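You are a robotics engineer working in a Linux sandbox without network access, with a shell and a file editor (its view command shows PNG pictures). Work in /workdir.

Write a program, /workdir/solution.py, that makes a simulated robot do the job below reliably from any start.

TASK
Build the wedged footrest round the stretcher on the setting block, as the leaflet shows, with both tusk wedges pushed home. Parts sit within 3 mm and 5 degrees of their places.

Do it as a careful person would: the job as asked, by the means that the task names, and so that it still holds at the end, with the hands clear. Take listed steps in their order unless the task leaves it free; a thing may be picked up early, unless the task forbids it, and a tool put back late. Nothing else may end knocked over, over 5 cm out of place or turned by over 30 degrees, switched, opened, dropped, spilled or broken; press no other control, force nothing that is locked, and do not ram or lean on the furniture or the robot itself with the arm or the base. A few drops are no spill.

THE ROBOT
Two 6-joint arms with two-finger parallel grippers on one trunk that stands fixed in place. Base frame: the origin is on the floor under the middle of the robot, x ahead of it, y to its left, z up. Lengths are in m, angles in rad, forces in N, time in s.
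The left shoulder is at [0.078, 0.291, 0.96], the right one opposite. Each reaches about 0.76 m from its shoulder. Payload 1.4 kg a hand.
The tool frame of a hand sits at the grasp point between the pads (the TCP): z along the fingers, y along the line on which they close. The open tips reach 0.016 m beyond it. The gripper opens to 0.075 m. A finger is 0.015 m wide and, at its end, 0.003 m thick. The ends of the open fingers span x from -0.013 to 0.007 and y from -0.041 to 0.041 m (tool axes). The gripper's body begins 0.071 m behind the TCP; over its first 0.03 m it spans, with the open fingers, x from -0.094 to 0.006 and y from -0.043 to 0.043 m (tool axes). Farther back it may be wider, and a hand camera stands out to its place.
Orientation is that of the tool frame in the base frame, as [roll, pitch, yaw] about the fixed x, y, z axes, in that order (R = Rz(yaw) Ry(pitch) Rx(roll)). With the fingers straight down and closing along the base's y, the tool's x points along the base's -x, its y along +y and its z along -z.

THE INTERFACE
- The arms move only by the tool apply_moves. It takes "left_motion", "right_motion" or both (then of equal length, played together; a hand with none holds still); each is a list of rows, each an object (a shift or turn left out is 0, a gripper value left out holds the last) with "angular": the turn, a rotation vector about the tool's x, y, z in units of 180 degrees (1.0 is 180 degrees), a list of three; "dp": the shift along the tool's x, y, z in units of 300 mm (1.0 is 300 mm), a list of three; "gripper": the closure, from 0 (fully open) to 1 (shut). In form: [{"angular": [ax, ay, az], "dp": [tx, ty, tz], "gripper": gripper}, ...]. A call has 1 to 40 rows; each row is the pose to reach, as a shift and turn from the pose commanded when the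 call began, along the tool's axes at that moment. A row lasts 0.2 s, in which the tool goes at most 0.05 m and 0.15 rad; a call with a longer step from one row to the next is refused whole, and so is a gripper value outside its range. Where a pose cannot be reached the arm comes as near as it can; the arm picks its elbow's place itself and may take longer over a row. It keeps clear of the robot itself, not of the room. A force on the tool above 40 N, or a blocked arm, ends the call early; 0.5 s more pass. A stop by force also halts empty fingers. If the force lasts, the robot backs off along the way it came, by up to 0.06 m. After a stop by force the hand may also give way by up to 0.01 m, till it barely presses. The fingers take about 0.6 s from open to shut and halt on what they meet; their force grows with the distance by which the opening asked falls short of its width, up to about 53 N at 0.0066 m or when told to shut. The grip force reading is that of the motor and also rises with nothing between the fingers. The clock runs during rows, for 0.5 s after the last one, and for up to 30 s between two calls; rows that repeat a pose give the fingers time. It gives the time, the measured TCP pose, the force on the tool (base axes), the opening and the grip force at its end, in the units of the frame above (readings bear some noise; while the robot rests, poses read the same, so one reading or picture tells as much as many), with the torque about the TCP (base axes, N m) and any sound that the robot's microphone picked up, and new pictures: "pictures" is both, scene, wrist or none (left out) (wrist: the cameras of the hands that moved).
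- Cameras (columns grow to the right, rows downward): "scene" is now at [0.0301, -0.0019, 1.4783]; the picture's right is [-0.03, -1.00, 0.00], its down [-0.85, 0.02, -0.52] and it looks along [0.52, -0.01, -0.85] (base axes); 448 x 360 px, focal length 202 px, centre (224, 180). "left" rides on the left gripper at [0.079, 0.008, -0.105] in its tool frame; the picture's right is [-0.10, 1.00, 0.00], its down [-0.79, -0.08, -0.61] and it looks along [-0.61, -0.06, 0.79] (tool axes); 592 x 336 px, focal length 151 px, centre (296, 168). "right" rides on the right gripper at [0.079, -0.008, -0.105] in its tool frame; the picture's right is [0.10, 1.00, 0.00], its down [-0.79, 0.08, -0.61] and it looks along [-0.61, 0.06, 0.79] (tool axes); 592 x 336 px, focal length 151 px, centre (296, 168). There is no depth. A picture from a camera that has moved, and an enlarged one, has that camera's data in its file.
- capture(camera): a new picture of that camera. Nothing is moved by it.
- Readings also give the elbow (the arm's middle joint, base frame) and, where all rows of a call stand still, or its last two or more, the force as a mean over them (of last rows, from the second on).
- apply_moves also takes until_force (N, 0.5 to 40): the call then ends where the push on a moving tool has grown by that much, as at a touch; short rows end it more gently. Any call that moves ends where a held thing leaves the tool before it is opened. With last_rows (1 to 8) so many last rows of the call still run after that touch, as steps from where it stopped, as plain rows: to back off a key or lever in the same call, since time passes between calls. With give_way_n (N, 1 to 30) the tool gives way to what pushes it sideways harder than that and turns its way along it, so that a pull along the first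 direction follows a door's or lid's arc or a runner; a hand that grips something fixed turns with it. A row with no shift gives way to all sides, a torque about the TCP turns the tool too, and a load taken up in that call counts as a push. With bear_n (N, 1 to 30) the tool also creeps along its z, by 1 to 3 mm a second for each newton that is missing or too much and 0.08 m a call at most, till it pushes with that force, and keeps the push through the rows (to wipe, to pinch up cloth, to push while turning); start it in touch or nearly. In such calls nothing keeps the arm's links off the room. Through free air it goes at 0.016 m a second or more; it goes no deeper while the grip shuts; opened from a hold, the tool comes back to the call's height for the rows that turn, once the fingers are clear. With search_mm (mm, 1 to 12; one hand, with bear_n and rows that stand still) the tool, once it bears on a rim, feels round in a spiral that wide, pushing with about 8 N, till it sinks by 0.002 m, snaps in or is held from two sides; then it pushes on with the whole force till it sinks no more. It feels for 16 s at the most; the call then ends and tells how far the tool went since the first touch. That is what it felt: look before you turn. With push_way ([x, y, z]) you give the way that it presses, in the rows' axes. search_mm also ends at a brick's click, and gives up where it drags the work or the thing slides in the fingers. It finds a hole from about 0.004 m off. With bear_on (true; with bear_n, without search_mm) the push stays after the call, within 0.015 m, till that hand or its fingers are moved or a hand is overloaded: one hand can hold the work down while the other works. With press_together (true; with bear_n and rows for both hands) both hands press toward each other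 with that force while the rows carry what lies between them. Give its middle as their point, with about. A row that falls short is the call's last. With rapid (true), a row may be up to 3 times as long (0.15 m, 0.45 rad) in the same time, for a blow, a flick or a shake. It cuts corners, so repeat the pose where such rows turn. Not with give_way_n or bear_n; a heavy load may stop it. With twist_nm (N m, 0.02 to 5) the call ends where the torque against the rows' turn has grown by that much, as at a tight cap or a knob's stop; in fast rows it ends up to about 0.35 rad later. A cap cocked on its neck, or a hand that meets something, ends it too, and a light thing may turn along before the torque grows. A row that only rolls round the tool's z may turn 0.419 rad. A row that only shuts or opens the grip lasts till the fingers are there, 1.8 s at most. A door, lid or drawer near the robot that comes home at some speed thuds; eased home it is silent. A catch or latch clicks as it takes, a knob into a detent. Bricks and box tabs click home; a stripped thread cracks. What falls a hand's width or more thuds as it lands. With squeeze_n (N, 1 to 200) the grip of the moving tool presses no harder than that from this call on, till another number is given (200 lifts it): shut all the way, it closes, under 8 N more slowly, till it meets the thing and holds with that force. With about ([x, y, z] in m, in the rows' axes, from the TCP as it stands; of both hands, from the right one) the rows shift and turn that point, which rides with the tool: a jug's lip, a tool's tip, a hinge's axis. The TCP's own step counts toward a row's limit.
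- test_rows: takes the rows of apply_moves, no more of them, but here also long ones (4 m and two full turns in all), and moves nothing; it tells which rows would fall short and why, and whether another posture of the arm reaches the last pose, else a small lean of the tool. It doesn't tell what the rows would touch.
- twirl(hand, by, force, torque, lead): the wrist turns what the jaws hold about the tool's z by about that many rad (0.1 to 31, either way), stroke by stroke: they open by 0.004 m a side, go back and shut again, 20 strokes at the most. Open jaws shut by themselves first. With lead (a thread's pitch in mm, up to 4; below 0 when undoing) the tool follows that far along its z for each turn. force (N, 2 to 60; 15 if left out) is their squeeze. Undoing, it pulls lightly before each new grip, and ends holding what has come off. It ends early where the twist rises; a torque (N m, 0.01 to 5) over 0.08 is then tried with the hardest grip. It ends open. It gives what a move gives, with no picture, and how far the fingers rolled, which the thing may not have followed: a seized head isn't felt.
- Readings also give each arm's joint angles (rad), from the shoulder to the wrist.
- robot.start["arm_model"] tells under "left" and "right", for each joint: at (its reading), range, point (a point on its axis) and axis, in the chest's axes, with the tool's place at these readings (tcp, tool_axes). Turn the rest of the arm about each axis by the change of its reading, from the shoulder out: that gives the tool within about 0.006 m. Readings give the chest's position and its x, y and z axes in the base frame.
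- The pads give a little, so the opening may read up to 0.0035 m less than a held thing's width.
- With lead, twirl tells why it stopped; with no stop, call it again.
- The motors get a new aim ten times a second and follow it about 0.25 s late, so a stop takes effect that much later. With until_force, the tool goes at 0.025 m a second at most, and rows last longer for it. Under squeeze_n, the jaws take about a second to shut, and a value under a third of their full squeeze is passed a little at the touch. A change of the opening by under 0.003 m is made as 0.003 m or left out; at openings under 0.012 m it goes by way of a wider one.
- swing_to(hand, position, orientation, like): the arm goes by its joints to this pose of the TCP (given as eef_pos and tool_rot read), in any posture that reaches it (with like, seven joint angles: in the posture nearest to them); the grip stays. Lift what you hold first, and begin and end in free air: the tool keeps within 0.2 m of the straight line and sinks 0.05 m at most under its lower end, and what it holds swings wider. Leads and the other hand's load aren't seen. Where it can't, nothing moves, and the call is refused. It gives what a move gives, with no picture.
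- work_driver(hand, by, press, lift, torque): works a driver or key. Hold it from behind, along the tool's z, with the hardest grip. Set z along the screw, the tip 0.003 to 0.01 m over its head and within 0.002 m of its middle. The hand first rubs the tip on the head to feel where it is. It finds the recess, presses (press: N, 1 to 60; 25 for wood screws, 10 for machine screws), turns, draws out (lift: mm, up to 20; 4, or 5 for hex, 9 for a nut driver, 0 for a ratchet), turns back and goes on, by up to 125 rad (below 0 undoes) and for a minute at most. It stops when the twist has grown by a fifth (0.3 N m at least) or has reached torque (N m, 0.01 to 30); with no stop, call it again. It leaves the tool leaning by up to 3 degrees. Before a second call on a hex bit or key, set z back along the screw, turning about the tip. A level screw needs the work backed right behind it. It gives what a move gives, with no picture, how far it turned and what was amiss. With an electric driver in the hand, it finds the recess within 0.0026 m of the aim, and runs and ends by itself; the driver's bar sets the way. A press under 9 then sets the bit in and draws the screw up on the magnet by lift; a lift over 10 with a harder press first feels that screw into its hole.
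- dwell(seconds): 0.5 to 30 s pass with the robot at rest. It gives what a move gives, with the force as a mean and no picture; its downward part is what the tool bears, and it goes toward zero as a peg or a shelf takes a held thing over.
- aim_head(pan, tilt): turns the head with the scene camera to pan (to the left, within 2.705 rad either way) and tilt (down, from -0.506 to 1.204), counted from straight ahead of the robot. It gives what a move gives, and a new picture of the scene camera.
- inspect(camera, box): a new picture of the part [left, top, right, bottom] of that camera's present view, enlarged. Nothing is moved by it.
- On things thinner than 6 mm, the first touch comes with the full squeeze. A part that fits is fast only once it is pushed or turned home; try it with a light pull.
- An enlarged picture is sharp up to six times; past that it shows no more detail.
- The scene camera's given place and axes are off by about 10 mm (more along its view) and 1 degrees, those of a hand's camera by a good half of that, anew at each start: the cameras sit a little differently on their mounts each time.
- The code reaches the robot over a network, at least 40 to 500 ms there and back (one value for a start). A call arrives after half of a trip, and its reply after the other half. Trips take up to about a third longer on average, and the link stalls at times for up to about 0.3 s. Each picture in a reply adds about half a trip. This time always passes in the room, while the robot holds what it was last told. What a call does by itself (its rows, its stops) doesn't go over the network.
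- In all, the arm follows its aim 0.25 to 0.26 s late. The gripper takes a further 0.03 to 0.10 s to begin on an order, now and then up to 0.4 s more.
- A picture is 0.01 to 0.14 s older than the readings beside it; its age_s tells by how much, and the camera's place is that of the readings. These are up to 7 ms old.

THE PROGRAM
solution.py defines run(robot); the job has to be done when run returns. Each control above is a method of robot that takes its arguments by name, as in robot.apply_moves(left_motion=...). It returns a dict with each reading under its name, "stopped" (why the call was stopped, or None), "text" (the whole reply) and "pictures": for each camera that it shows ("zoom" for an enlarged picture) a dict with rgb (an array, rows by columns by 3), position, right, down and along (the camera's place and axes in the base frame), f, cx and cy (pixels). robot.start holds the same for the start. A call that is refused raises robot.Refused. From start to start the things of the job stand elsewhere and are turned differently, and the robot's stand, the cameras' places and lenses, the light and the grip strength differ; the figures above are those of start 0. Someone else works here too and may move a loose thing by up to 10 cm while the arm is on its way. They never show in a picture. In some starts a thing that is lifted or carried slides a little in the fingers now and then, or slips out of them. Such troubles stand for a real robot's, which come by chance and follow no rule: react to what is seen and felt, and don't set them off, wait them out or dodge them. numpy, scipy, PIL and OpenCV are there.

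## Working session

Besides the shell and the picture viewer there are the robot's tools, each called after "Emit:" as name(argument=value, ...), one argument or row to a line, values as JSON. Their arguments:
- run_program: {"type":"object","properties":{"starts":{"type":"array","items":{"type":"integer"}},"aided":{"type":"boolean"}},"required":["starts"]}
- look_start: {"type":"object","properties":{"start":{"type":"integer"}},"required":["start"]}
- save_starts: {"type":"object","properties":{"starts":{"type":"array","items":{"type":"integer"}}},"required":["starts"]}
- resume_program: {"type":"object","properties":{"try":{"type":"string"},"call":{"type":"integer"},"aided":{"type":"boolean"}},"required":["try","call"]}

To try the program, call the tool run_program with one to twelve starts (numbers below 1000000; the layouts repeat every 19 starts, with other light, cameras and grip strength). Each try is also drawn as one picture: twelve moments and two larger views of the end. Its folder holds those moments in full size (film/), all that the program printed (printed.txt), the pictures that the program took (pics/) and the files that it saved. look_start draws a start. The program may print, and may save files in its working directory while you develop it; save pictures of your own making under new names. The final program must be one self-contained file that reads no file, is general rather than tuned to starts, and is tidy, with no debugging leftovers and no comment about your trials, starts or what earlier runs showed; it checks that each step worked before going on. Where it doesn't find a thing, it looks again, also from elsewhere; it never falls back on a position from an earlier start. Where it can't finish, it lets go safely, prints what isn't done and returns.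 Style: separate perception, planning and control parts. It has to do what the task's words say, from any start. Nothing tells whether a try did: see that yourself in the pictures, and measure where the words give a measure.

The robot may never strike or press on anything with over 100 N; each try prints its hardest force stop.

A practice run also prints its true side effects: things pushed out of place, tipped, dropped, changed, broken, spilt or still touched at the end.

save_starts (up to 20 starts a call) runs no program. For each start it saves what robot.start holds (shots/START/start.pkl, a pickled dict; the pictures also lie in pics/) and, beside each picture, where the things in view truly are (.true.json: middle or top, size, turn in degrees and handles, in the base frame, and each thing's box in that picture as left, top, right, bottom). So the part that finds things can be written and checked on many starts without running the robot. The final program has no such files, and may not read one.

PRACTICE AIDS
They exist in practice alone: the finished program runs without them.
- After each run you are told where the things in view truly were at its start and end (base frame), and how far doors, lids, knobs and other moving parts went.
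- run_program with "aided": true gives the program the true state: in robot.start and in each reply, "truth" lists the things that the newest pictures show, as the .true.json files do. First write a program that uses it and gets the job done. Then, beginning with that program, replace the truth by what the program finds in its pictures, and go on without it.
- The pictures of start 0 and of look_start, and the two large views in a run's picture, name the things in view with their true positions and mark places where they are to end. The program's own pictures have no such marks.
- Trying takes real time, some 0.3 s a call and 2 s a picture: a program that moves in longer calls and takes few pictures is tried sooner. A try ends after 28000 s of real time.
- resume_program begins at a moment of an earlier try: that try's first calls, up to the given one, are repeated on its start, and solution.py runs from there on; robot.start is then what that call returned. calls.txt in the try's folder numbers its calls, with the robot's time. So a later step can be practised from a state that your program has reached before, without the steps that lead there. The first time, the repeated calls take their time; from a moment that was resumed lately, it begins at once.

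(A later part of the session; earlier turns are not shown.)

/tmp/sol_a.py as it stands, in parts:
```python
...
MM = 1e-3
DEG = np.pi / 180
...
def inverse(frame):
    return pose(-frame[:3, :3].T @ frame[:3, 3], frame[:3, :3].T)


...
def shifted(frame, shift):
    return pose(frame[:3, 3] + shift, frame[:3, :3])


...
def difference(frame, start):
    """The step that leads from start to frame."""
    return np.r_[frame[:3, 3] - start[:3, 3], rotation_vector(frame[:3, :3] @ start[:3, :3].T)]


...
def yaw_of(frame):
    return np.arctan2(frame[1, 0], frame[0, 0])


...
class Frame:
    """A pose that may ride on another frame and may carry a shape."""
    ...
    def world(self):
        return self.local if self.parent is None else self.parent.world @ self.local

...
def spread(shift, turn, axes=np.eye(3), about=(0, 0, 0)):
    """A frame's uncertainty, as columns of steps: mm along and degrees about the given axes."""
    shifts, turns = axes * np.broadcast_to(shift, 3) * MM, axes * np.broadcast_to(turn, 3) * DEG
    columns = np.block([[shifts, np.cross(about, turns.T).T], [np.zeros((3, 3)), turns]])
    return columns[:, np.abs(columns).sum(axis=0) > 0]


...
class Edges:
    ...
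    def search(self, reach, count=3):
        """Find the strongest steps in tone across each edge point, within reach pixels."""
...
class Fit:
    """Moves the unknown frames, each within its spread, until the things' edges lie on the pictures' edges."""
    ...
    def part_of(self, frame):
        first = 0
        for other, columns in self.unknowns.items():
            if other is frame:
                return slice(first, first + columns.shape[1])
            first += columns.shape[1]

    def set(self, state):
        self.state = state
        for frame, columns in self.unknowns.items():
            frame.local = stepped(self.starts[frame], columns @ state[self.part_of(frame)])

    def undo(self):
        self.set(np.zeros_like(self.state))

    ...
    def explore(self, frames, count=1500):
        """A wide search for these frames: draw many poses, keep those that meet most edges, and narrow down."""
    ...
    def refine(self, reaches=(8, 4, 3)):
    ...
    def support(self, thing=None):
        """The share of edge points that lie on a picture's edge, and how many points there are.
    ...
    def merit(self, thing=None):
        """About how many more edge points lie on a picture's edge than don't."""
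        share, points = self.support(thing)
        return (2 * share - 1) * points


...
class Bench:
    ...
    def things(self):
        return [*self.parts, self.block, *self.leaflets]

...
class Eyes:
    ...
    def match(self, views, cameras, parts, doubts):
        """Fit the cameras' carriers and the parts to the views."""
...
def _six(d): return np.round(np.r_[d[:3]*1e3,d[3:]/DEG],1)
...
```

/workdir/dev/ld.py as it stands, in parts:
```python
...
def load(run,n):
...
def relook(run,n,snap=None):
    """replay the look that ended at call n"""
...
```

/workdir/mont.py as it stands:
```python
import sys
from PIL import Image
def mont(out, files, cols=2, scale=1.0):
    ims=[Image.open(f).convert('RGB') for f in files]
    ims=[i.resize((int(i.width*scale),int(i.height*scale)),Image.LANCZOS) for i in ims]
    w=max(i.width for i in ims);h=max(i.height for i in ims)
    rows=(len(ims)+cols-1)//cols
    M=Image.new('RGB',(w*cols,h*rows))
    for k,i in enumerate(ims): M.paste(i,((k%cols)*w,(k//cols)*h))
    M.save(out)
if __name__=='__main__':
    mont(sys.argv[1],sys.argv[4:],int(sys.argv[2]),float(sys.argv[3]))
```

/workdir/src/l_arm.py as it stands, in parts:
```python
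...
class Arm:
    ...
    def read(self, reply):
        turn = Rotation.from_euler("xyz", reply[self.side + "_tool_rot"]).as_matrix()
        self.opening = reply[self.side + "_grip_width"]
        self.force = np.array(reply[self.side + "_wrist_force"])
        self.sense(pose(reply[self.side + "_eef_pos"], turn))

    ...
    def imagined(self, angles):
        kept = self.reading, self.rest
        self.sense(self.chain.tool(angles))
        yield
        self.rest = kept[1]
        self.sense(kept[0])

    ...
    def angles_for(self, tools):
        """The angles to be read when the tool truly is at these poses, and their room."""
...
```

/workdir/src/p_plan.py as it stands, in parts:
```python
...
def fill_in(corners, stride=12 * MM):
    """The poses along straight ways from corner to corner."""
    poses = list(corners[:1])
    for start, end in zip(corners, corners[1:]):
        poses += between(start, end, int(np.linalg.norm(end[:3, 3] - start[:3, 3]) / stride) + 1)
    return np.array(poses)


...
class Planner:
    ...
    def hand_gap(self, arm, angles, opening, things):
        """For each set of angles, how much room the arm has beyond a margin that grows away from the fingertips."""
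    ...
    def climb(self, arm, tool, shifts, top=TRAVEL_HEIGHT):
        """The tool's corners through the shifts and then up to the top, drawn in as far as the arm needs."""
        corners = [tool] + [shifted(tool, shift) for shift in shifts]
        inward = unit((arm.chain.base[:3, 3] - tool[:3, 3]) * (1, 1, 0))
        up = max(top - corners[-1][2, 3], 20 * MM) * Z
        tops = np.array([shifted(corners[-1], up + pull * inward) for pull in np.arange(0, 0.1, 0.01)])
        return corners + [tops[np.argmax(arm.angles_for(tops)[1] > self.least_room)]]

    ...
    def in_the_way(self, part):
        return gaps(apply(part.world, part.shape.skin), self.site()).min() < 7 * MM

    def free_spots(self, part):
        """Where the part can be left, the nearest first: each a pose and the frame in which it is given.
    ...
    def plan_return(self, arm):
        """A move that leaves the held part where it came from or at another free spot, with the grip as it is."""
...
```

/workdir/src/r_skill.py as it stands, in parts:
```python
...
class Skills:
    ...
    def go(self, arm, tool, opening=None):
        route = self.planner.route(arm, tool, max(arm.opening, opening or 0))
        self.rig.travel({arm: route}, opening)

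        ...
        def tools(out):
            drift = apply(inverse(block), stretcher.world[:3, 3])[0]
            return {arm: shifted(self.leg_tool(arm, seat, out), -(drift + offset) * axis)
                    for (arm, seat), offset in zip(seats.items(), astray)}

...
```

```bash
cd /workdir; cat dev/dbg.py | head -90; cat dev/t43.py
```

```text
import sys as _sys, traceback as _tb
_G={}
def _overlay(fit,view):
    im=view.rgb[...,::-1].copy()
    for e in fit.edges:
        if e.view is view and hasattr(e,'found'):
            for p,ww in zip(e.pixels,e.misses(1.2)[1]):
                cv2.circle(im,(int(p[0]*16),int(p[1]*16)),14,(0,200,0) if ww>0.45 else (255,0,255),-1,cv2.LINE_AA,4)
    return im
def _six(d): return np.round(np.r_[d[:3]*1e3,d[3:]/DEG],1)
def _wrap(cls,name,before=None,after=None):
    f=getattr(cls,name)
    def g(self,*a,**k):
        c=before(self,*a,**k) if before else None
        r=f(self,*a,**k)
        if after: after(self,r,c,*a,**k)
        return r
    setattr(cls,name,g)
def _n(): return len(_G['rec'].log)-1
def _save(fit,tag=''):
    ims=[_overlay(fit,v) for v in fit.views]; h=max(i.shape[0] for i in ims)
    cv2.imwrite(f'ov_{_n():04d}{tag}.jpg',np.hstack([np.pad(i,((0,h-i.shape[0]),(0,0),(0,0))) for i in ims]),[cv2.IMWRITE_JPEG_QUALITY,85])
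def _after_look(self,lost,t0,arm,*a,**k):
    fit=self.last
    _save(fit)
    _G.setdefault('looks',[]).append(dict(n=_n(),arm=arm.side,hand=arm.hand.local,mount=arm.camera.local,opening=arm.opening,head=stepped(self.head.local,fit.unknowns[self.head]@fit.state[fit.part_of(self.head)]) if self.head in fit.unknowns else None,
        cams=['scene' if v.camera is self.head else 'hand' for v in fit.views],screens=[[f.world for f in a.all_parts()] for a in self.rig.arms],
        parts=[(p.name,p.world,'hand' if p.parent is arm.hand else 'other' if p.parent is not None and not isinstance(p.parent,Part) else p.parent and p.parent.name) for p in self.bench.parts]))
    sup=' '.join(f'{p.name[:3]}:{fit.support(p)[0]:.2f}/{fit.support(p)[1]}' for p in fit.things if fit.support(p)[1])
    mv=' '.join(f'{f.name[:3]}{_six(difference(f.local,fit.starts[f]))}' for f in fit.unknowns if f.name and np.abs(_six(difference(f.local,fit.starts[f]))).max()>1.2)
    print(f'[{_n()}] look {arm.side[0]} hand{_six(difference(arm.hand.local,fit.starts[arm.hand]))} {sup} | {mv} {'LOST '+str([p.name for p in lost]) if lost else ''} ({_time.time()-t0:.1f}s)')
_wrap(Eyes,'look',lambda *a,**k:_time.time(),_after_look)
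def _after_move(self,r,c,tools,*a,**k):
    if _G.get('moves'): print(f'[{_n()}]   move',*[f'{arm.side[0]} err{_six(difference(arm.hand.world,t))} lag{_six(arm.lag)}' for arm,t in tools.items()])
_wrap(Rig,'move',None,_after_move)
_wrap(Rig,'set_opening',None,lambda s,r,c,arms,o:print(f'[{_n()}] opening',o,[a.opening for a in arms]))
_wrap(Eyes,'calibrate',None,lambda s,r,c,arm:print('mount',arm.side,_six(difference(arm.camera.local,arm.given_mount))))
def _after_plan(self,m,t0,*a,**k):
    part=m.part
    if _G.get('quiet') or not m: return
    t=m and m.part.world@m.grip; g=m and m.goal@m.grip
    print(f'[{_n()}] plan',part.name,np.round(part.world[:3,3]*1e3),m and (m.arm.side,np.round(m.grip[:3,3]*1e3),'tilt',round(np.arctan2(-t[2,0],-t[2,2])/DEG),'yaw',round(yaw_of(t@pose(turn=POINTING_DOWN))/DEG),round(yaw_of(g@pose(turn=POINTING_DOWN))/DEG),'lean',round(np.linalg.norm(m.lean)/DEG),len(m.way_out),'drop',round(m.drop*1e3)),f'({_time.time()-t0:.1f}s)')
_wrap(Job,'choose',lambda *a,**k:_time.time(),_after_plan)
def _after_along(self,r,c,parts): _save(self.last); print(f'[{_n()}] along',np.round(r*1e3,1),'est',[round(apply(inverse(self.bench.block.world),p.world[:3,3])[0]*1e3,1) for p in parts],[round(self.last.support(p)[0],2) for p in parts],_truth('leg board'))
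_wrap(Eyes,'along_block',None,_after_along)
def _truth(name):
    for l in _G['rec'].log[::-1]:
        if l['r'].get('pictures') and 'truth' in l['r']: return [[round(c*1e3) for c in t['centre']]+[t['yaw'],t['tilt']] for t in l['r']['truth'] if t['name']==name]
def _say(cls,name): _wrap(cls,name,lambda s,*a,**k:print(f'[{_n()}] >>',name,*[getattr(x,'side',None) or getattr(x,'name',None) or (round(x*1e3) if isinstance(x,float) else '') for x in a]))
for _f in 'seek stand_up stand thread_leg close_legs sink press retire deliver drive recentre'.split(): _say(Skills,_f)
_wrap(Eyes,'map_table',None,lambda s,T,c,arm=None:(print(f'[{_n()}] map',arm and arm.side),cv2.imwrite(f'map_{_n():04d}.jpg',np.hstack([np.clip(T.colours(TABLE)[...,::-1],0,255),np.repeat(255*(T.wood(TABLE)*T.top)[...,None],3,2)])[::-1,::-1].astype(np.uint8))))
_wrap(Job,'put_in_order',None,lambda s,*a:print(f'[{_n()}] found',' '.join(f'{p.name[0]}({p.world[0,3]*1e3:.0f},{p.world[1,3]*1e3:.0f},{yaw_of(p.world)/DEG:.0f})' for p in s.bench.parts if p.parent is None)))
_contest=contest
def contest(views,part,guesses,things):
    t0=_time.time(); r=_contest(views,part,guesses,things); w=part.world@inverse(part.kind.axes)
    print(f'[{_n()}] contest',part.name,len(guesses),np.round(r,2),'kind',([part.kind.proper]+part.kind.proper.fallen).index(part.kind),np.round(w[:3,3]*1e3),'tilt',round(np.arccos(np.clip(w[2,2],-1,1))/DEG),f'({_time.time()-t0:.0f}s)')
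    if len(views)==2 and r[0]>0: _save(Fit(views,[part],{part:any_way(part,0.1)},things,3).refine((3,)),'c')
    return r
_wrap(Skills,'seek',None,lambda s,r,c,p:print('   sought',p.name,'tumbled',p.tumbled,p.parent and p.parent.name,_truth([n for n,k in KINDS.items() if k is p.kind.proper][0])))
_say(Job,'take_stock'); _say(Job,'shift')
_wrap(Planner,'plan_press',None,lambda s,r,c,*a:print('   press with',r[0].side,'tilt',round(np.arctan2(-r[1][2,0],-r[1][2,2])/DEG)))
def _after_fit(self,r,c,seat,afresh):
    kind,end,side=seat
    p=min(self.bench.fitted(kind),key=lambda p:self.bench.misfit(p,place_of(kind,end,side))[0]); d,a=self.bench.misfit(p,place_of(kind,end,side))
    print(f'[{_n()}] FITTED',kind.name,end,side,np.round((p.local[:3,3]-place_of(kind,end,side)[:3,3])*1e3,1),round(a/DEG,1),f'{_time.time()-_G["t0"]:.0f}s',_truth('tusk wedge') if kind is WEDGE else '')
_wrap(Job,'fit',None,_after_fit)
def _dump(job,*a,**k):
    b=job.bench; fr=[*b.parts,*[a.hand for a in job.rig.arms]]
    _G.setdefault('states',[]).append(dict(n=_n(),parts=[(p.local,None if p.parent is None else fr.index(p.parent)) for p in b.parts],block=b.block.local,home=b.holder_home,bare=None if b.table.bare is None else b.table.bare.astype(np.float16),
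        leaflets=[(l.local,l.shape.skin) for l in b.leaflets],head=job.eyes.head.local,
        arms=[dict(state=a.state,covariance=a.covariance,reading=a.reading,opening=a.opening,mount=a.camera.local,rest=a.rest,rest_place=a.rest_place) for a in job.rig.arms]))
    _pickle.dump(_G['states'],open('states.pkl','wb'))
_wrap(Job,'fit',_dump); _wrap(Job,'take_stock',_dump)
KINDS={'leg board':LEG,'tenoned stretcher':STRETCHER,'notched rail':RAIL,'tread board':TREAD,'peg holder':HOLDER,'tusk wedge':WEDGE,'walnut peg':PEG}
_run=run
def run(robot):
    _sys.stdout=open('dbg.txt','w',buffering=1); _G['rec']=R=Rec(robot); _G['moves']=SHOW_MOVES; t=_G['t0']=_time.time()
    try: _run(R)
    except Exception: print(_tb.format_exc())
    finally:
        R.save(); _pickle.dump(_G.get('snaps',[]),open('snaps.pkl','wb')); _pickle.dump(_G.get('looks',[]),open('looks.pkl','wb')); print('END',_n(),round(_time.time()-t))
def _snap(self,arm,focus,close=(),doubts=None,**k):
    b=self.bench; fr=[*b.parts,*[a.hand for a in self.rig.arms]]
    _G.setdefault('snaps',[]).append(dict(n=_n(),arm=arm.side,focus=focus,close=close,doubts={b.parts.index(p):v for p,v in (doubts or {}).items()},k=k,head=self.head.local,
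        parts=[(p.local,None if p.parent is None else fr.index(p.parent)) for p in b.parts],
        arms=[dict(state=a.state,covariance=a.covariance,reading=a.reading,opening=a.opening,mount=a.camera.local,rest=a.rest,rest_place=a.rest_place,held=a.held and b.parts.index(a.held)) for a in self.rig.arms]))
_wrap(Eyes,'look',_snap)
exec(open('/workdir/dev/ld.py').read())
import os; os.chdir('/tmp')
run='030_start128'
for n in (189,197):
    J=relook(run,n); arm=J.rig.arms[1]; b=J.bench
    J.go(); f=J.eyes.last
    T=[t for l in J.L[n-1:n+1] for t in l['r'].get('truth',[]) if t['name'] in ('notched rail','leg board','tenoned stretcher')]
    print([(t['name'][:3],t['centre'],t['yaw'],t['tilt']) for t in T])
    print('est',[(p.name,np.round(p.world[:3,3]*1e3,1)) for p in (arm.held,b.stretcher,*b.fitted(LEG))], f.merit())
    f.undo(); h0=arm.hand.local
    for dy in (-4,0,2,4,6,8):
      for dz in (0,-3):
        arm.hand.local=shifted(h0,np.array([0,dy,dz])*MM); g=Fit(f.views,f.things,{**f.unknowns,arm.hand:1.5*f.unknowns[arm.hand]},f.others); g.explore([arm.hand]).refine()
        print(dy,dz,_six(difference(arm.hand.local,h0)),round(g.merit()),np.round(g.support(),2),np.round(arm.held.world[:3,3]*1e3,1)); g.undo()
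```

```bash
cd /workdir; cat > dev/t45.py <<'E'
exec(open('/workdir/dev/ld.py').read())
import os,glob,re,functools; os.chdir('/tmp')
loadlog=functools.lru_cache(1)(loadlog)
cases=[];tot=0
for f in sorted(glob.glob('/workdir/runs/029_start*/dbg.txt')+glob.glob('/workdir/runs/030_start*/dbg.txt')):
    run=f.split('/')[-2]
    for l in open(f):
        m=re.match(r'\[(\d+)\] look',l)
        if m:
            s=np.array([(float(a),int(b)) for a,b in re.findall(r'\w+:([\d.]+)/(\d+)',l)]); tot+=1
            if len(s) and s[:,1].sum()>0:
                w=np.average(s[:,0],weights=s[:,1])
                if w<0.91 and int(m[1])>30: cases.append((run,int(m[1]),w,int(s[:,1].sum())))
print(len(cases),'of',tot)
import pickle; pickle.dump(cases,open('/tmp/cases.pkl','wb'))
for c in cases: print(c[0][-3:],c[1],round(c[2],2),c[3],end=' | ')
E
python3 dev/t45.py
```

```text
29 of 1532
117 39 0.9 340 | 117 305 0.9 518 | 121 62 0.84 224 | 123 40 0.89 195 | 124 426 0.88 226 | 125 239 0.9 650 | 126 264 0.8 1048 | 126 273 0.82 1013 | 126 293 0.91 504 | 128 197 0.79 1347 | 128 206 0.85 1226 | 128 222 0.84 1221 | 128 248 0.85 1224 | 128 274 0.86 1234 | 128 300 0.86 1246 | 128 341 0.89 91 | 130 51 0.9 422 | 130 406 0.89 560 | 130 447 0.9 223 | 131 242 0.87 1088 | 131 265 0.84 275 | 131 272 0.77 131 | 131 332 0.9 701 | 131 514 0.82 199 | 133 230 0.88 1204 | 133 250 0.85 1182 | 133 276 0.87 1175 | 133 302 0.84 1202 | 133 380 0.91 1325 | 
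```

```bash
cd /workdir; cat > dev/t46.py <<'E'
exec(open('/workdir/dev/ld.py').read())
import os,functools,time; os.chdir('/tmp')
loadlog=functools.lru_cache(1)(loadlog)
cases=pickle.load(open('/tmp/cases.pkl','rb'))
for run,n,w,c in cases:
    if c<300: continue
    J=relook(run,n); b=J.bench
    J.go(); f=J.eyes.last; arm=[a for a in J.rig.arms if a.hand in f.unknowns][0]; m0=f.merit(); s0=f.support()[0]; hf=arm.hand.local
    f.undo(); h0=arm.hand.local; out=[]
    for name in ('six','wide','wide4k'):
        t=time.time(); res=[]
        if name=='six':
            for d in np.vstack([np.eye(3),-np.eye(3)])*5*MM:
                arm.hand.local=shifted(h0,d); g=Fit(f.views,f.things,{**f.unknowns,arm.hand:1.5*f.unknowns[arm.hand]},f.others); g.explore([arm.hand]).refine()
                res.append((g.merit(),g.support()[0],_six(difference(arm.hand.local,hf)))); g.undo(); arm.hand.local=h0
        else:
            g=Fit(f.views,f.things,{**f.unknowns,arm.hand:spread(4,0.5,about=-0.08*h0[:3,2])},f.others); g.explore([arm.hand],1500 if name=='wide' else 5000).refine()
            res.append((g.merit(),g.support()[0],_six(difference(arm.hand.local,hf)))); g.undo()
        r=max(res,key=lambda r:r[0]); out.append(f'{name} {r[0]:.0f}/{r[1]:.2f} {r[2][:3]} {time.time()-t:.0f}s')
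    print(run[-3:],n,f'{m0:.0f}/{s0:.2f}',' | '.join(out),flush=True)
E
python3 dev/t46.py
```

```text
[0] look r hand[ 0.6  0.9  0.7  0.4 -0.1  0.2] str:0.89/101 leg:0.86/155 rai:0.96/31 rai:1.00/53 | leg[-4.1 -2.2  0.   0.   0.   0.4] rai[ 2.3  0.6  0.   0.   0.  -0.3]  (0.3s)
117 39 281/0.91 six 295/0.93 [ 0.7  1.1 -0.2] 1s | wide 283/0.92 [ 0.2  0.3 -0.1] 0s | wide4k 280/0.91 [0.2 0.3 0. ] 0s
[0] look r hand[-0.2 -0.7 -0.5  0.1  0.1 -0. ] str:0.92/12 peg:0.87/40 leg:0.90/309 rai:0.99/65 tre:0.75/21 leg:0.81/52 tre:1.00/4 peg:1.00/8 peg:0.89/7 |   (0.3s)
117 305 412/0.90 six 423/0.91 [-0.1 -2.5  0.1] 2s | wide 427/0.91 [-0.3 -1.3 -0.1] 0s | wide4k 421/0.91 [-0.3 -1.4 -0. ] 0s
[0] look r hand[ 0.3  0.1  0.3  0.1 -0.  -0. ] str:0.99/66 peg:0.95/102 leg:0.89/165 rai:0.88/112 leg:0.84/68 rai:0.85/97 peg:1.00/8 peg:1.00/14 wed:1.00/18 |   (0.9s)
125 239 556/0.93 six 581/0.95 [2.9 0.  0. ] 1s | wide 559/0.93 [ 0.4 -0.   0.3] 0s | wide4k 557/0.93 [0.5 0.  0.3] 0s
[0] look l hand[-0.8 -0.1 -0.5 -0.1  0.2 -0.2] str:0.99/169 leg:0.59/420 rai:0.93/200 leg:0.95/201 wed:0.85/46 wed:1.00/12 |   (0.9s)
126 264 625/0.80 six 818/0.88 [-0.5  3.9 -1.1] 1s | wide 622/0.80 [-0.2 -0.1 -0.1] 0s | wide4k 622/0.80 [-0.2 -0.1 -0.1] 0s
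[0] look l hand[-0.6 -0.  -0.8 -0.2  0.1 -0.1] str:0.99/166 leg:0.64/382 rai:0.96/196 leg:0.92/182 wed:0.78/75 wed:1.00/12 |   (0.2s)
126 273 649/0.82 six 783/0.90 [ 0.4  0.1 -3.1] 1s | wide 650/0.82 [-0.4  0.4  0.2] 0s | wide4k 650/0.82 [-0.4  0.4  0.2] 0s
[0] look r hand[ 0.1  0.   0.1  0.  -0.1  0. ] str:1.00/33 peg:1.00/51 leg:0.93/75 rai:0.96/39 tre:0.76/28 leg:0.84/104 rai:0.80/75 tre:1.00/65 peg:1.00/5 peg:1.00/5 peg:1.00/6 peg:1.00/7 wed:0.86/11 |   (1.7s)
126 293 440/0.94 six 446/0.94 [ 0.4  3.2 -0.5] 1s | wide 438/0.94 [-0.   0.1 -0.2] 0s | wide4k 442/0.94 [ 0.1  0.2 -0.2] 0s
[0] look r hand[ 0.8 -0.7  1.5 -0.1 -0.  -0. ] str:0.84/229 peg:0.18/17 leg:0.63/473 rai:1.00/155 leg:0.94/182 rai:0.89/203 wed:1.00/14 wed:0.61/74 |   (1.7s)
128 197 716/0.77 six 1022/0.89 [0.8 4.5 0.4] 2s | wide 699/0.76 [ 0.4 -0.7  0.5] 0s | wide4k 699/0.76 [ 0.4 -0.7  0.5] 0s
[0] look r hand[-0.1 -0.1  1.6  0.1 -0.3  0.2] str:0.85/246 peg:0.00/9 leg:0.81/367 rai:1.00/165 leg:1.00/154 rai:0.87/200 wed:1.00/14 wed:0.47/71 |   (1.3s)
128 206 822/0.84 six 1078/0.95 [0.5 4.5 1.4] 1s | wide 819/0.83 [-0.5 -0.   0.6] 0s | wide4k 819/0.83 [-0.5 -0.   0.6] 0s
[0] look r hand[-0.7  0.1  1.3 -0.  -0.  -0. ] str:0.84/254 peg:0.00/12 leg:0.73/361 rai:1.00/166 leg:0.97/143 rai:0.90/202 wed:1.00/14 wed:0.67/69 |   (1.2s)
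128 222 786/0.82 six 882/0.87 [-0.2  5.7  0.8] 1s | wide 777/0.82 [-0.7  0.1  0.1] 0s | wide4k 777/0.82 [-0.7  0.1  0.1] 0s
[0] look r hand[-0.5 -0.4  0.5  0.  -0.1  0.2] str:0.84/246 peg:0.00/17 leg:0.76/362 rai:1.00/166 leg:0.99/147 rai:0.92/204 wed:1.00/14 wed:0.64/68 |   (1.2s)
128 248 816/0.83 six 834/0.85 [-0.3  5.5  0.4] 1s | wide 805/0.83 [-0.4 -0.4  0.3] 0s | wide4k 805/0.83 [-0.4 -0.4  0.3] 0s
[0] look r hand[-0.1 -0.5 -0.1 -0.1 -0.3  0.1] str:0.84/247 peg:0.00/15 leg:0.79/374 rai:1.00/166 leg:0.99/152 rai:0.93/202 wed:1.00/14 wed:0.63/64 |   (0.7s)
128 274 852/0.85 six 1049/0.94 [0.4 5.4 0.8] 1s | wide 861/0.85 [-1.6  1.3  0.7] 0s | wide4k 861/0.85 [-1.6  1.3  0.7] 0s
[0] look r hand[-0.3 -0.1  0.3 -0.  -0.2  0.2] str:0.83/251 peg:0.00/14 leg:0.80/388 rai:1.00/165 leg:0.99/151 rai:0.93/203 wed:0.87/13 wed:0.59/61 |   (0.7s)
128 300 860/0.84 six 901/0.87 [-0.1  5.4  0.3] 1s | wide 851/0.84 [-0.7  0.5  0.6] 0s | wide4k 851/0.84 [-0.7  0.5  0.6] 0s
[0] look r hand[-0.4  0.9 -0.2  0.1  0.1  0. ] str:0.88/345 tre:0.83/6 leg:0.97/30 rai:0.98/32 tre:1.00/9 |   (0.3s)
130 51 330/0.89 six 332/0.89 [-0.2  0.   0. ] 1s | wide 335/0.90 [ 0.2  0.1 -0.4] 0s | wide4k 332/0.89 [ 0.2  0.2 -0.3] 0s
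[0] look l hand[ 0.5  0.6 -0.2  0.2 -0.   0.1] str:0.94/77 peg:1.00/86 leg:0.50/11 rai:0.84/96 leg:0.86/179 rai:0.83/68 peg:1.00/7 peg:1.00/11 wed:1.00/25 |   (0.3s)
130 406 455/0.91 six 459/0.91 [-1.9  0.1  0.1] 1s | wide 458/0.91 [ 0.5  0.2 -0. ] 0s | wide4k 447/0.90 [ 0.6  0.1 -0.2] 0s
[0] look l hand[-1.9 -0.4 -1.5 -0.2  0.1 -0.1] str:0.84/216 leg:0.89/420 rai:0.95/190 leg:1.00/149 rai:1.00/1 wed:0.44/94 wed:1.00/18 | str[1.4 0.7 0.  0.  0.  0. ]  (0.3s)
131 242 803/0.87 six 1039/0.97 [-0.5  0.6 -0.5] 2s | wide 1033/0.97 [-1.2  1.2 -0.4] 1s | wide4k 1036/0.97 [-1.2  1.2 -0.4] 0s
[0] look r hand[ 0.1  0.4  0.2  0.1  0.1 -0. ] str:0.97/27 peg:0.97/59 leg:0.81/78 rai:0.90/125 leg:0.89/296 rai:0.94/89 peg:1.00/8 peg:1.00/10 peg:1.00/9 |   (0.9s)
131 332 586/0.92 six 600/0.92 [-1.3  0.1 -0.1] 2s | wide 591/0.92 [0.3 0.2 0. ] 0s | wide4k 580/0.91 [0.4 0.1 0. ] 0s
[0] look r hand[-1.2  0.  -0.3  0.1  0.1  0.3] str:0.86/232 peg:0.85/52 leg:0.97/179 rai:0.98/193 leg:0.84/442 tre:1.00/3 peg:1.00/2 peg:1.00/5 peg:1.00/9 wed:1.00/12 wed:0.68/75 | str[ 0.3 -1.6  0.   0.   0.   0.1]  (0.3s)
133 230 916/0.88 six 987/0.92 [0.3 3.6 0.1] 2s | wide 1137/0.98 [-0.1  1.9  0.3] 1s | wide4k 1138/0.98 [-0.1  1.9  0.3] 1s
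[0] look r hand[-1.1 -0.2  0.5  0.2  0.   0.3] str:0.85/232 peg:0.82/56 leg:0.98/172 rai:0.93/189 leg:0.78/430 peg:1.00/2 peg:1.00/5 peg:1.00/9 wed:1.00/12 wed:0.72/75 | leg[ 0.2 -1.4  0.3 -0.3 -0.2 -0.6]  (0.8s)
133 250 809/0.84 six 1158/0.99 [-0.1  4.  -0.4] 2s | wide 849/0.86 [-1.8  0.9  0.3] 0s | wide4k 849/0.86 [-1.8  0.9  0.3] 0s
[0] look r hand[-0.7  0.5 -0.9 -0.   0.1  0.1] str:0.85/228 peg:0.95/39 leg:0.98/172 rai:0.93/190 leg:0.81/446 peg:1.00/3 peg:1.00/9 wed:1.00/12 wed:0.76/76 |   (0.8s)
133 276 860/0.87 six 950/0.92 [-0.1  4.5 -0.3] 1s | wide 1097/0.98 [-0.7  2.8 -0.4] 0s | wide4k 1099/0.98 [-0.7  2.8 -0.5] 0s
[0] look r hand[-0.2 -0.5  0.6 -0.3  0.1 -0.1] str:0.79/226 peg:0.80/55 leg:0.97/174 rai:0.93/190 leg:0.81/454 tre:0.60/4 peg:1.00/2 peg:1.00/5 peg:1.00/9 wed:0.93/12 wed:0.59/71 | wed[-1.4  0.2  0.9  0.8 -1.2 -2.5]  (0.8s)
133 302 796/0.83 six 1023/0.95 [ 0.5  4.6 -0.6] 2s | wide 1079/0.97 [ 0.6  4.1 -0.3] 0s | wide4k 1079/0.97 [ 0.7  4.1 -0.3] 0s
[0] look r hand[ 1.  -0.3  1.  -0.   0.1 -0.1] str:0.88/310 leg:0.92/213 rai:0.94/139 tre:0.98/55 leg:0.88/450 tre:0.94/51 wed:0.99/107 | wed[ 2.2  0.5 -0.8 -1.4  2.2  0.3]  (0.5s)
133 380 1107/0.92 six 1036/0.90 [ 0.5 -2.6  0. ] 2s | wide 1033/0.90 [ 1.1 -0.8  0.1] 1s | wide4k 1042/0.90 [ 1.1 -0.8  0.1] 1s
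```

```bash
cd /workdir; cat > dev/t47.py <<'E'
exec(open('/workdir/dev/ld.py').read())
import os,functools,time; os.chdir('/tmp')
loadlog=functools.lru_cache(1)(loadlog)
cases=pickle.load(open('/tmp/cases.pkl','rb'))
def hop(self,frames,strides,reaches=(8,4,3),rounds=1,ex=False):
    best=self.merit(),self.state; base=np.zeros_like(self.state)
    for r in range(rounds):
        m0=best[0]
        for frame in frames:
            columns=self.unknowns[frame]
            for step in np.vstack([np.eye(6)[:3]*s*MM for s in strides]):
                z=np.linalg.lstsq(columns,step,rcond=None)[0]
                if np.linalg.norm(columns@z)<0.7*np.linalg.norm(step): continue
                state=base.copy(); state[self.part_of(frame)]+=z
                self.set(state)
                self.refine(reaches)
                best=max(best,(self.merit(),self.state),key=lambda b:b[0])
        if best[0]<m0+20: break
        base=np.zeros_like(base)
        for frame in frames: base[self.part_of(frame)]=best[1][self.part_of(frame)]
    self.set(best[1]); return self.refine((3,))
for run,n,w,c in cases:
    if c<300 or (c<1000 and run[-3:] not in ('125','117')): continue
    J=relook(run,n); b=J.bench
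    so=sys.stdout; sys.stdout=open('/dev/null','w'); J.go(); sys.stdout=so
    f=J.eyes.last; arm=[a for a in J.rig.arms if a.hand in f.unknowns][0]; m0=f.merit(); s0=f.support()[0]; rel=lambda:inverse(b.stretcher.world)@(arm.held or arm.hand).world; hf=rel(); st=f.state; out=[]
    for name,kw in dict(a=dict(frames=[arm.hand],strides=(2.5,-2.5,5,-5)),b=dict(frames=[arm.hand],strides=(3,-3),rounds=3),c=dict(frames=[arm.hand,b.stretcher],strides=(3,-3),rounds=3),d=dict(frames=[arm.hand],strides=(3.5,-3.5),rounds=3,reaches=(12,8,4,3))).items():
        t=time.time(); f.set(st); f.refine((3,)); hop(f,**kw)
        out.append(f'{name} {f.merit():.0f}/{f.support()[0]:.2f} {np.round(rel()[:3,3]*1e3,1)} {time.time()-t:.0f}s')
    print(run[-3:],n,f'{m0:.0f}/{s0:.2f}',np.round(hf[:3,3]*1e3,1),' | '.join(out),flush=True)
E
python3 dev/t47.py
```

```text
117 39 281/0.91 [282.2   5.8  46.5] a 305/0.95 [281.5   6.3  46.1] 1s | b 305/0.95 [281.5   6.3  46.1] 0s | c 305/0.95 [281.5   6.3  46.1] 0s | d 305/0.95 [281.5   6.3  46.1] 0s
117 305 412/0.90 [  7.3  43.4 109.3] a 414/0.90 [  7.3  43.4 109.3] 1s | b 414/0.90 [  7.3  43.4 109.3] 1s | c 414/0.90 [  7.3  43.4 109.3] 1s | d 414/0.90 [  7.3  43.4 109.3] 1s
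125 239 556/0.93 [328.5 -93.   96. ] a 560/0.93 [328.5 -92.9  96. ] 2s | b 553/0.92 [328.5 -92.9  96. ] 1s | c 553/0.92 [328.5 -92.9  96. ] 1s | d 557/0.93 [328.4 -93.1  96. ] 1s
126 264 625/0.80 [-0.5 42.9 77.2] a 846/0.90 [-2.8 42.4 77.1] 2s | b 978/0.96 [-1.6 41.3 77.6] 3s | c 931/0.95 [-1.7 41.7 77.1] 5s | d 971/0.96 [-1.6 41.3 77.6] 4s
126 273 649/0.82 [ 0.2 51.7 63.2] a 836/0.92 [-0.4 51.5 62.9] 2s | b 941/0.96 [-0.4 50.7 63.4] 3s | c 930/0.97 [-0.3 50.9 63.3] 5s | d 949/0.97 [-0.4 50.7 63.4] 3s
128 197 716/0.77 [ 0.6 48.  80.6] a 1052/0.90 [-4.  49.1 79.8] 2s | b 1274/0.97 [-3.8 49.1 80.5] 4s | c 1191/0.95 [-3.8 48.4 81.1] 6s | d 1275/0.97 [-3.8 49.1 80.4] 5s
128 206 822/0.84 [-2.6 49.5 70.4] a 1083/0.95 [-7.  50.3 70.1] 2s | b 1176/0.98 [-6.7 50.6 70.2] 3s | c 1234/0.99 [-6.6 50.8 70.2] 6s | d 1236/0.99 [-6.6 50.8 70.2] 5s
128 222 786/0.82 [-0.7 51.2 66.2] a 888/0.87 [-6.7 51.4 66.3] 2s | b 940/0.90 [-6.7 50.5 67.9] 4s | c 1168/0.99 [-7.3 51.3 67.2] 6s | d 1179/0.99 [-7.3 51.3 67.3] 5s
128 248 816/0.83 [-0.1 51.2 63.5] a 876/0.86 [ 0.  51.1 63.8] 2s | b 870/0.86 [-0.  51.1 63.9] 2s | c 870/0.86 [-0.  51.1 63.9] 4s | d 1038/0.94 [-7.  51.6 63.6] 5s
128 274 852/0.85 [-1.3 51.1 64.2] a 1055/0.95 [-7.2 51.6 63.8] 2s | b 1060/0.95 [-7.2 51.6 63.7] 4s | c 1180/0.99 [-7.2 51.6 63.9] 6s | d 1185/0.99 [-7.2 51.6 63.9] 5s
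128 300 860/0.84 [-0.4 51.2 64.8] a 902/0.87 [-6.1 51.  65. ] 2s | b 854/0.84 [-0.5 51.2 64.8] 1s | c 854/0.84 [-0.5 51.2 64.8] 2s | d 860/0.85 [-4.1 50.3 65.8] 2s
131 242 803/0.87 [ 1.7 50.8 67.4] a 976/0.94 [-0.4 51.  67.1] 2s | b 1039/0.97 [-0.3 51.  67.1] 3s | c 1046/0.97 [-0.3 50.9 67.1] 4s | d 1032/0.97 [-0.4 51.  67.1] 3s
133 230 916/0.88 [-1.1 50.5 65.6] a 1128/0.98 [-3.  51.2 65.1] 3s | b 1142/0.98 [-3.  51.2 65.1] 3s | c 1142/0.98 [-3.  51.2 65.1] 4s | d 1144/0.98 [-3.  51.2 65.2] 3s
133 250 809/0.84 [ 0.2 51.  63. ] a 1150/0.99 [-3.4 51.5 62.3] 3s | b 1148/0.98 [-3.4 51.5 62.3] 3s | c 1148/0.98 [-3.4 51.5 62.3] 4s | d 1149/0.98 [-3.4 51.5 62.3] 3s
133 276 860/0.87 [-2.  51.4 63.1] a 1095/0.98 [-4.3 51.3 63. ] 2s | b 1091/0.98 [-4.2 51.3 63. ] 2s | c 1092/0.98 [-4.2 51.3 63. ] 4s | d 1101/0.98 [-4.2 51.3 63. ] 3s
133 302 796/0.83 [ 0.5 50.4 65.8] a 1014/0.95 [-4.2 50.8 65.4] 3s | b 1000/0.94 [-4.3 50.8 65.4] 4s | c 1062/0.97 [-4.6 50.8 65.5] 6s | d 1086/0.97 [-4.5 50.8 65.5] 5s
133 380 1107/0.92 [124.2  -8.9 103.6] a 1103/0.92 [124.2  -8.9 103.6] 2s | b 1103/0.92 [124.2  -8.9 103.6] 1s | c 1103/0.92 [124.2  -8.9 103.6] 2s | d 1103/0.92 [124.2  -8.9 103.6] 1s
```

```bash
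cd /workdir; awk '/Trouble/{f=1} f{print; c++} c>14{exit}' runs/030_start128/dbg.txt | cut -c1-230; grep -B4 -m1 Trouble runs/030_start128/dbg.txt | cut -c1-200; python3 - <<'E'
import glob,re,numpy as np
rows=[]
for f in sorted(glob.glob('/workdir/runs/02[79]_start*/dbg.txt')+glob.glob('/workdir/runs/030_start*/dbg.txt')):
    if f[-11:-8] in('128','133'): continue
    ins=False
    for l in open(f):
        if '>> sink' in l: ins=True
        elif 'opening' in l or '>> ' in l: ins=False
        m=re.search(r'move . err\[(.*?)\] lag\[(.*?)\]',l)
        if m and ins: rows.append(np.array(m[2].split(),float))
r=np.abs(np.array(rows)); print(len(r)); print(np.percentile(r,[50,90,99,99.9,100],axis=0).round(1))
E
```

```text
Trouble: the rail does not go into its seat
[307] >> take_stock
[307] >> retire left
[307] >> retire right
[308] opening 0 [0.0112]
[309]   move r err[ 1.1  0.7  4.6  0.2 -0.9  0.2] lag[-0.7 -0.4 -2.8 -0.1  0.5 -0.1]
[310]   move r err[-1.7 -0.1 -8.8 -0.2  1.2  0.1] lag[ 0.3 -0.4  2.5  0.  -0.1 -0.2]
[311]   move r err[ 1.2  2.9 10.7  1.9 -0.8  0.2] lag[-0.4 -2.1 -3.9 -1.1  0.3 -0.3]
[312]   move r err[-0.1 -0.7 -0.2  0.2  0.2 -0.1] lag[0. 0. 0. 0. 0. 0.]
[313] opening 0.0191 [0.019]
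[314]   move r err[ 1.5 -0.3  2.6  0.1 -0.6  0. ] lag[-0.9  0.2 -1.6 -0.1  0.4 -0. ]
[315]   move r err[ 0.7 -1.6  0.1  0.  -0.2 -0.2] lag[-1.3  1.1 -1.6 -0.1  0.5  0.1]
[325] map None
[325] >> seek rail
[325] contest rail 40 [280.67   0.89] kind 0 [500. -36. 849.] tilt 31 (8s)
[304]   move r err[-1.1 -0.2  0.3 -0.1  1.9 -0.1] lag[15.  -1.3  6.2  0.3 -3.  -0. ]
[305]   move r err[-1.5 -0.7 -0.3 -0.   1.9 -0.2] lag[15.  -0.9  6.4  0.3 -3.   0.1]
[306]   move r err[-2.6  1.1  9.8  0.4  1.8 -0. ] lag[15.  -1.2  6.4  0.2 -3.   0.1]
[307]   move r err[-2.2 -0.1 13.2  0.9  2.4 -0.1] lag[15.  -1.2  6.4 -0.1 -3.   0.2]
Trouble: the rail does not go into its seat
1636
[[0.3 0.3 0.6 0.1 0.1 0.1]
 [0.9 1.  1.8 0.2 0.2 0.1]
 [1.5 2.2 3.4 0.3 0.4 0.4]
 [1.8 3.  5.3 0.6 0.5 0.5]
 [1.9 3.4 5.5 0.6 0.5 0.5]]
```

```bash
cd /workdir; cat > dev/t48.py <<'E'
exec(open('/workdir/dev/ld.py').read())
import os,time; os.chdir('/tmp')
run='030_start128'
J0=load(run,176); J=load(run,307); b=J.bench; arm=J.rig.arms[1]
part=[p for p in b.parts if p.parent is arm.hand][0]; arm.held=part
arm.origin=Frame(J0.bench.parts[b.parts.index(part)].world); print(arm.origin.world[:3,3], yaw_of(arm.origin.world)/DEG)
print('local',_six(difference(part.local,np.eye(4))))
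print('hand',arm.hand.world[:3,3])
with part.imagined(arm.origin.local,None): 
    spots=J.planner.free_spots(part); print(len(spots),J.planner.in_the_way(part),part.world[2,3]-part.kind.lies_at)
    tool=part.world@inverse(arm.held.local) if 0 else None
grip=inverse(part.local); tools=arm.origin.world@part.kind.symmetries@grip
print(arm.angles_for(tools), tools[:,:3,3])
others=[t for t in b.things() if t is not part]
for t in tools: 
    c=J.planner.climb(arm,t,[30*MM*Z]); a,r=arm.angles_for(fill_in(c)); print(r.min(),J.planner.hand_gap(arm,a,0.02,others).round(4))
t=time.time()
try: m=J.planner.plan_return(arm); print(m.goal[:3,3])
except Trouble as e: print(e)
print(time.time()-t)
E
python3 dev/t48.py; cat runs/030_start128/printed.txt | tail; python3 - <<'E'
import pickle
L=pickle.load(open('/workdir/runs/030_start128/log.pkl','rb'))
for n in range(307,316): print(n,L[n]['name'],L[n]['r'].get('stopped'),L[n]['r'].get('right_eef_pos'),L[n]['r'].get('clock'),[l for l in L[n]['r']['text'].split('\n') if 'reach' in l])
E
```

```text
[ 0.5156 -0.3796  0.756 ] 1.9464742556025687
local [ -24.5   -0.5   39.9   -0.1 -126.8    0.4]
hand [ 0.603  -0.0816  0.8653]
1842 False 0.0
(array([[-0.3088,  0.5805,  2.2409, -0.6285, -0.2623, -0.1892],
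       [-0.1562,  1.5594,  0.0836,  2.3948,  0.108 ,  3.0426]]), array([ 0.5735, -1.0805])) [[ 0.4689 -0.3805  0.7602]
 [ 0.5622 -0.3788  0.7602]]
0.5703143642454922 [-0.0098  0.0002  0.0102  0.0202  0.028   0.028   0.028   0.028   0.028   0.028   0.028   0.028   0.028   0.028 ]
-1.1948992392432678 [-0.0059  0.0021  0.0102  0.0182  0.0275  0.028   0.028   0.028   0.028   0.028   0.028   0.028   0.028   0.0269]
there is no spot to put the rail down
3.7390406131744385
307 apply_moves None [0.6034, -0.0914, 0.8738] 619.0 []
308 apply_moves None [0.6034, -0.0913, 0.8739] 620.3 []
309 apply_moves None [0.6044, -0.0908, 0.9086] 622.7 []
310 apply_moves None [0.5923, -0.095, 0.9147] 624.1 []
311 apply_moves None [0.5934, -0.0922, 0.8957] 630.6 []
312 apply_moves None [0.5933, -0.0929, 0.8955] 632.0 []
313 apply_moves None [0.5928, -0.0927, 0.8953] 633.4 []
314 apply_moves None [0.5942, -0.0932, 0.928] 635.4 []
315 apply_moves None [0.5934, -0.0945, 0.9454] 636.7 []
```

```bash
cd /workdir; python3 dev/tr.py 030_start131 rail 259 276 | cut -c1-200; python3 mont.py v/a.png 3 1.0 runs/030_start131/ov_0265.jpg runs/030_start131/ov_0270.jpg runs/030_start131/ov_0272.jpg; python3 dev/tr.py 030_start131 tread 505 520 | cut -c1-200; grep -E '^\[(50[5-9]|51[0-9]|52[0-9])\]' runs/030_start131/dbg.txt | grep -v '   move' | cut -c1-220
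```

```text
265 est [467.9 -48.2  96.2] yaw 10.7 tilt 4.5 [-0.9  4.4] | true (array([465., -54.,  76.]), 10.0, 1) [0.551, 0.102, 0.799] -90.0 elbow 2.24 F [0.6, 0.2, -0.9]
270 est [464.2 -40.7  43. ] yaw 13.5 tilt 7.9 [-0.2  7.9] | true (array([465., -55.,  25.]), 11.0, 4) [0.551, 0.102, 0.799] -90.0 elbow 2.4 F [0.4, -0.3, 0.1]
272 est [468.6 -39.9 -12.7] yaw 12.0 tilt 2.0 [-0.4 -2. ] | true (array([470., -53., -40.]), 9.0, 2) [0.551, 0.102, 0.799] -90.0 elbow 2.57 F [-0.1, 0.4, 2.8]
[507] opening 0.0655 [0.0655]
[510] look l hand[-1.7 -0.5 -2.2 -0.   0.3 -0.1] leg:0.98/54 rai:0.98/53 tre:1.00/99 tre:1.00/25 | tre[ 4.  -2.6  0.   0.   0.  -0.4]  (0.8s)
[510] plan tread [658. 366. 749.] ('left', array([-65.,   0.,   9.]), 'tilt', 40, 'yaw', -1, -89, 'lean', 6, 1, 'drop', 0) (45.4s)
[512] look l hand[ -6.1  -0.8 -10.2  -0.3   1.5  -0.3] str:0.99/63 leg:0.90/86 rai:0.91/58 tre:1.00/128 tre:1.00/63 peg:1.00/9 | tre[-1.5  0.4  0.   0.   0.  -0.1]  (1.2s)
[514] look l hand[ 2.5 -0.4 -0.1  0.2 -0.1 -0.2] str:1.00/26 leg:0.96/48 tre:0.65/80 tre:0.89/45 | tre[141.7  71.5   0.    0.    0.   -1.5] LOST ['tread'] (1.8s)
[514] >> take_stock
[514] >> retire left
[515] opening 0.07440000000000001 [0.0746]
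[518] >> retire right
[527] map None
[527] >> seek tread
[527] contest tread 8 [512.49   1.  ] kind 0 [616. 450. 744.] tilt 1 (2s)
```

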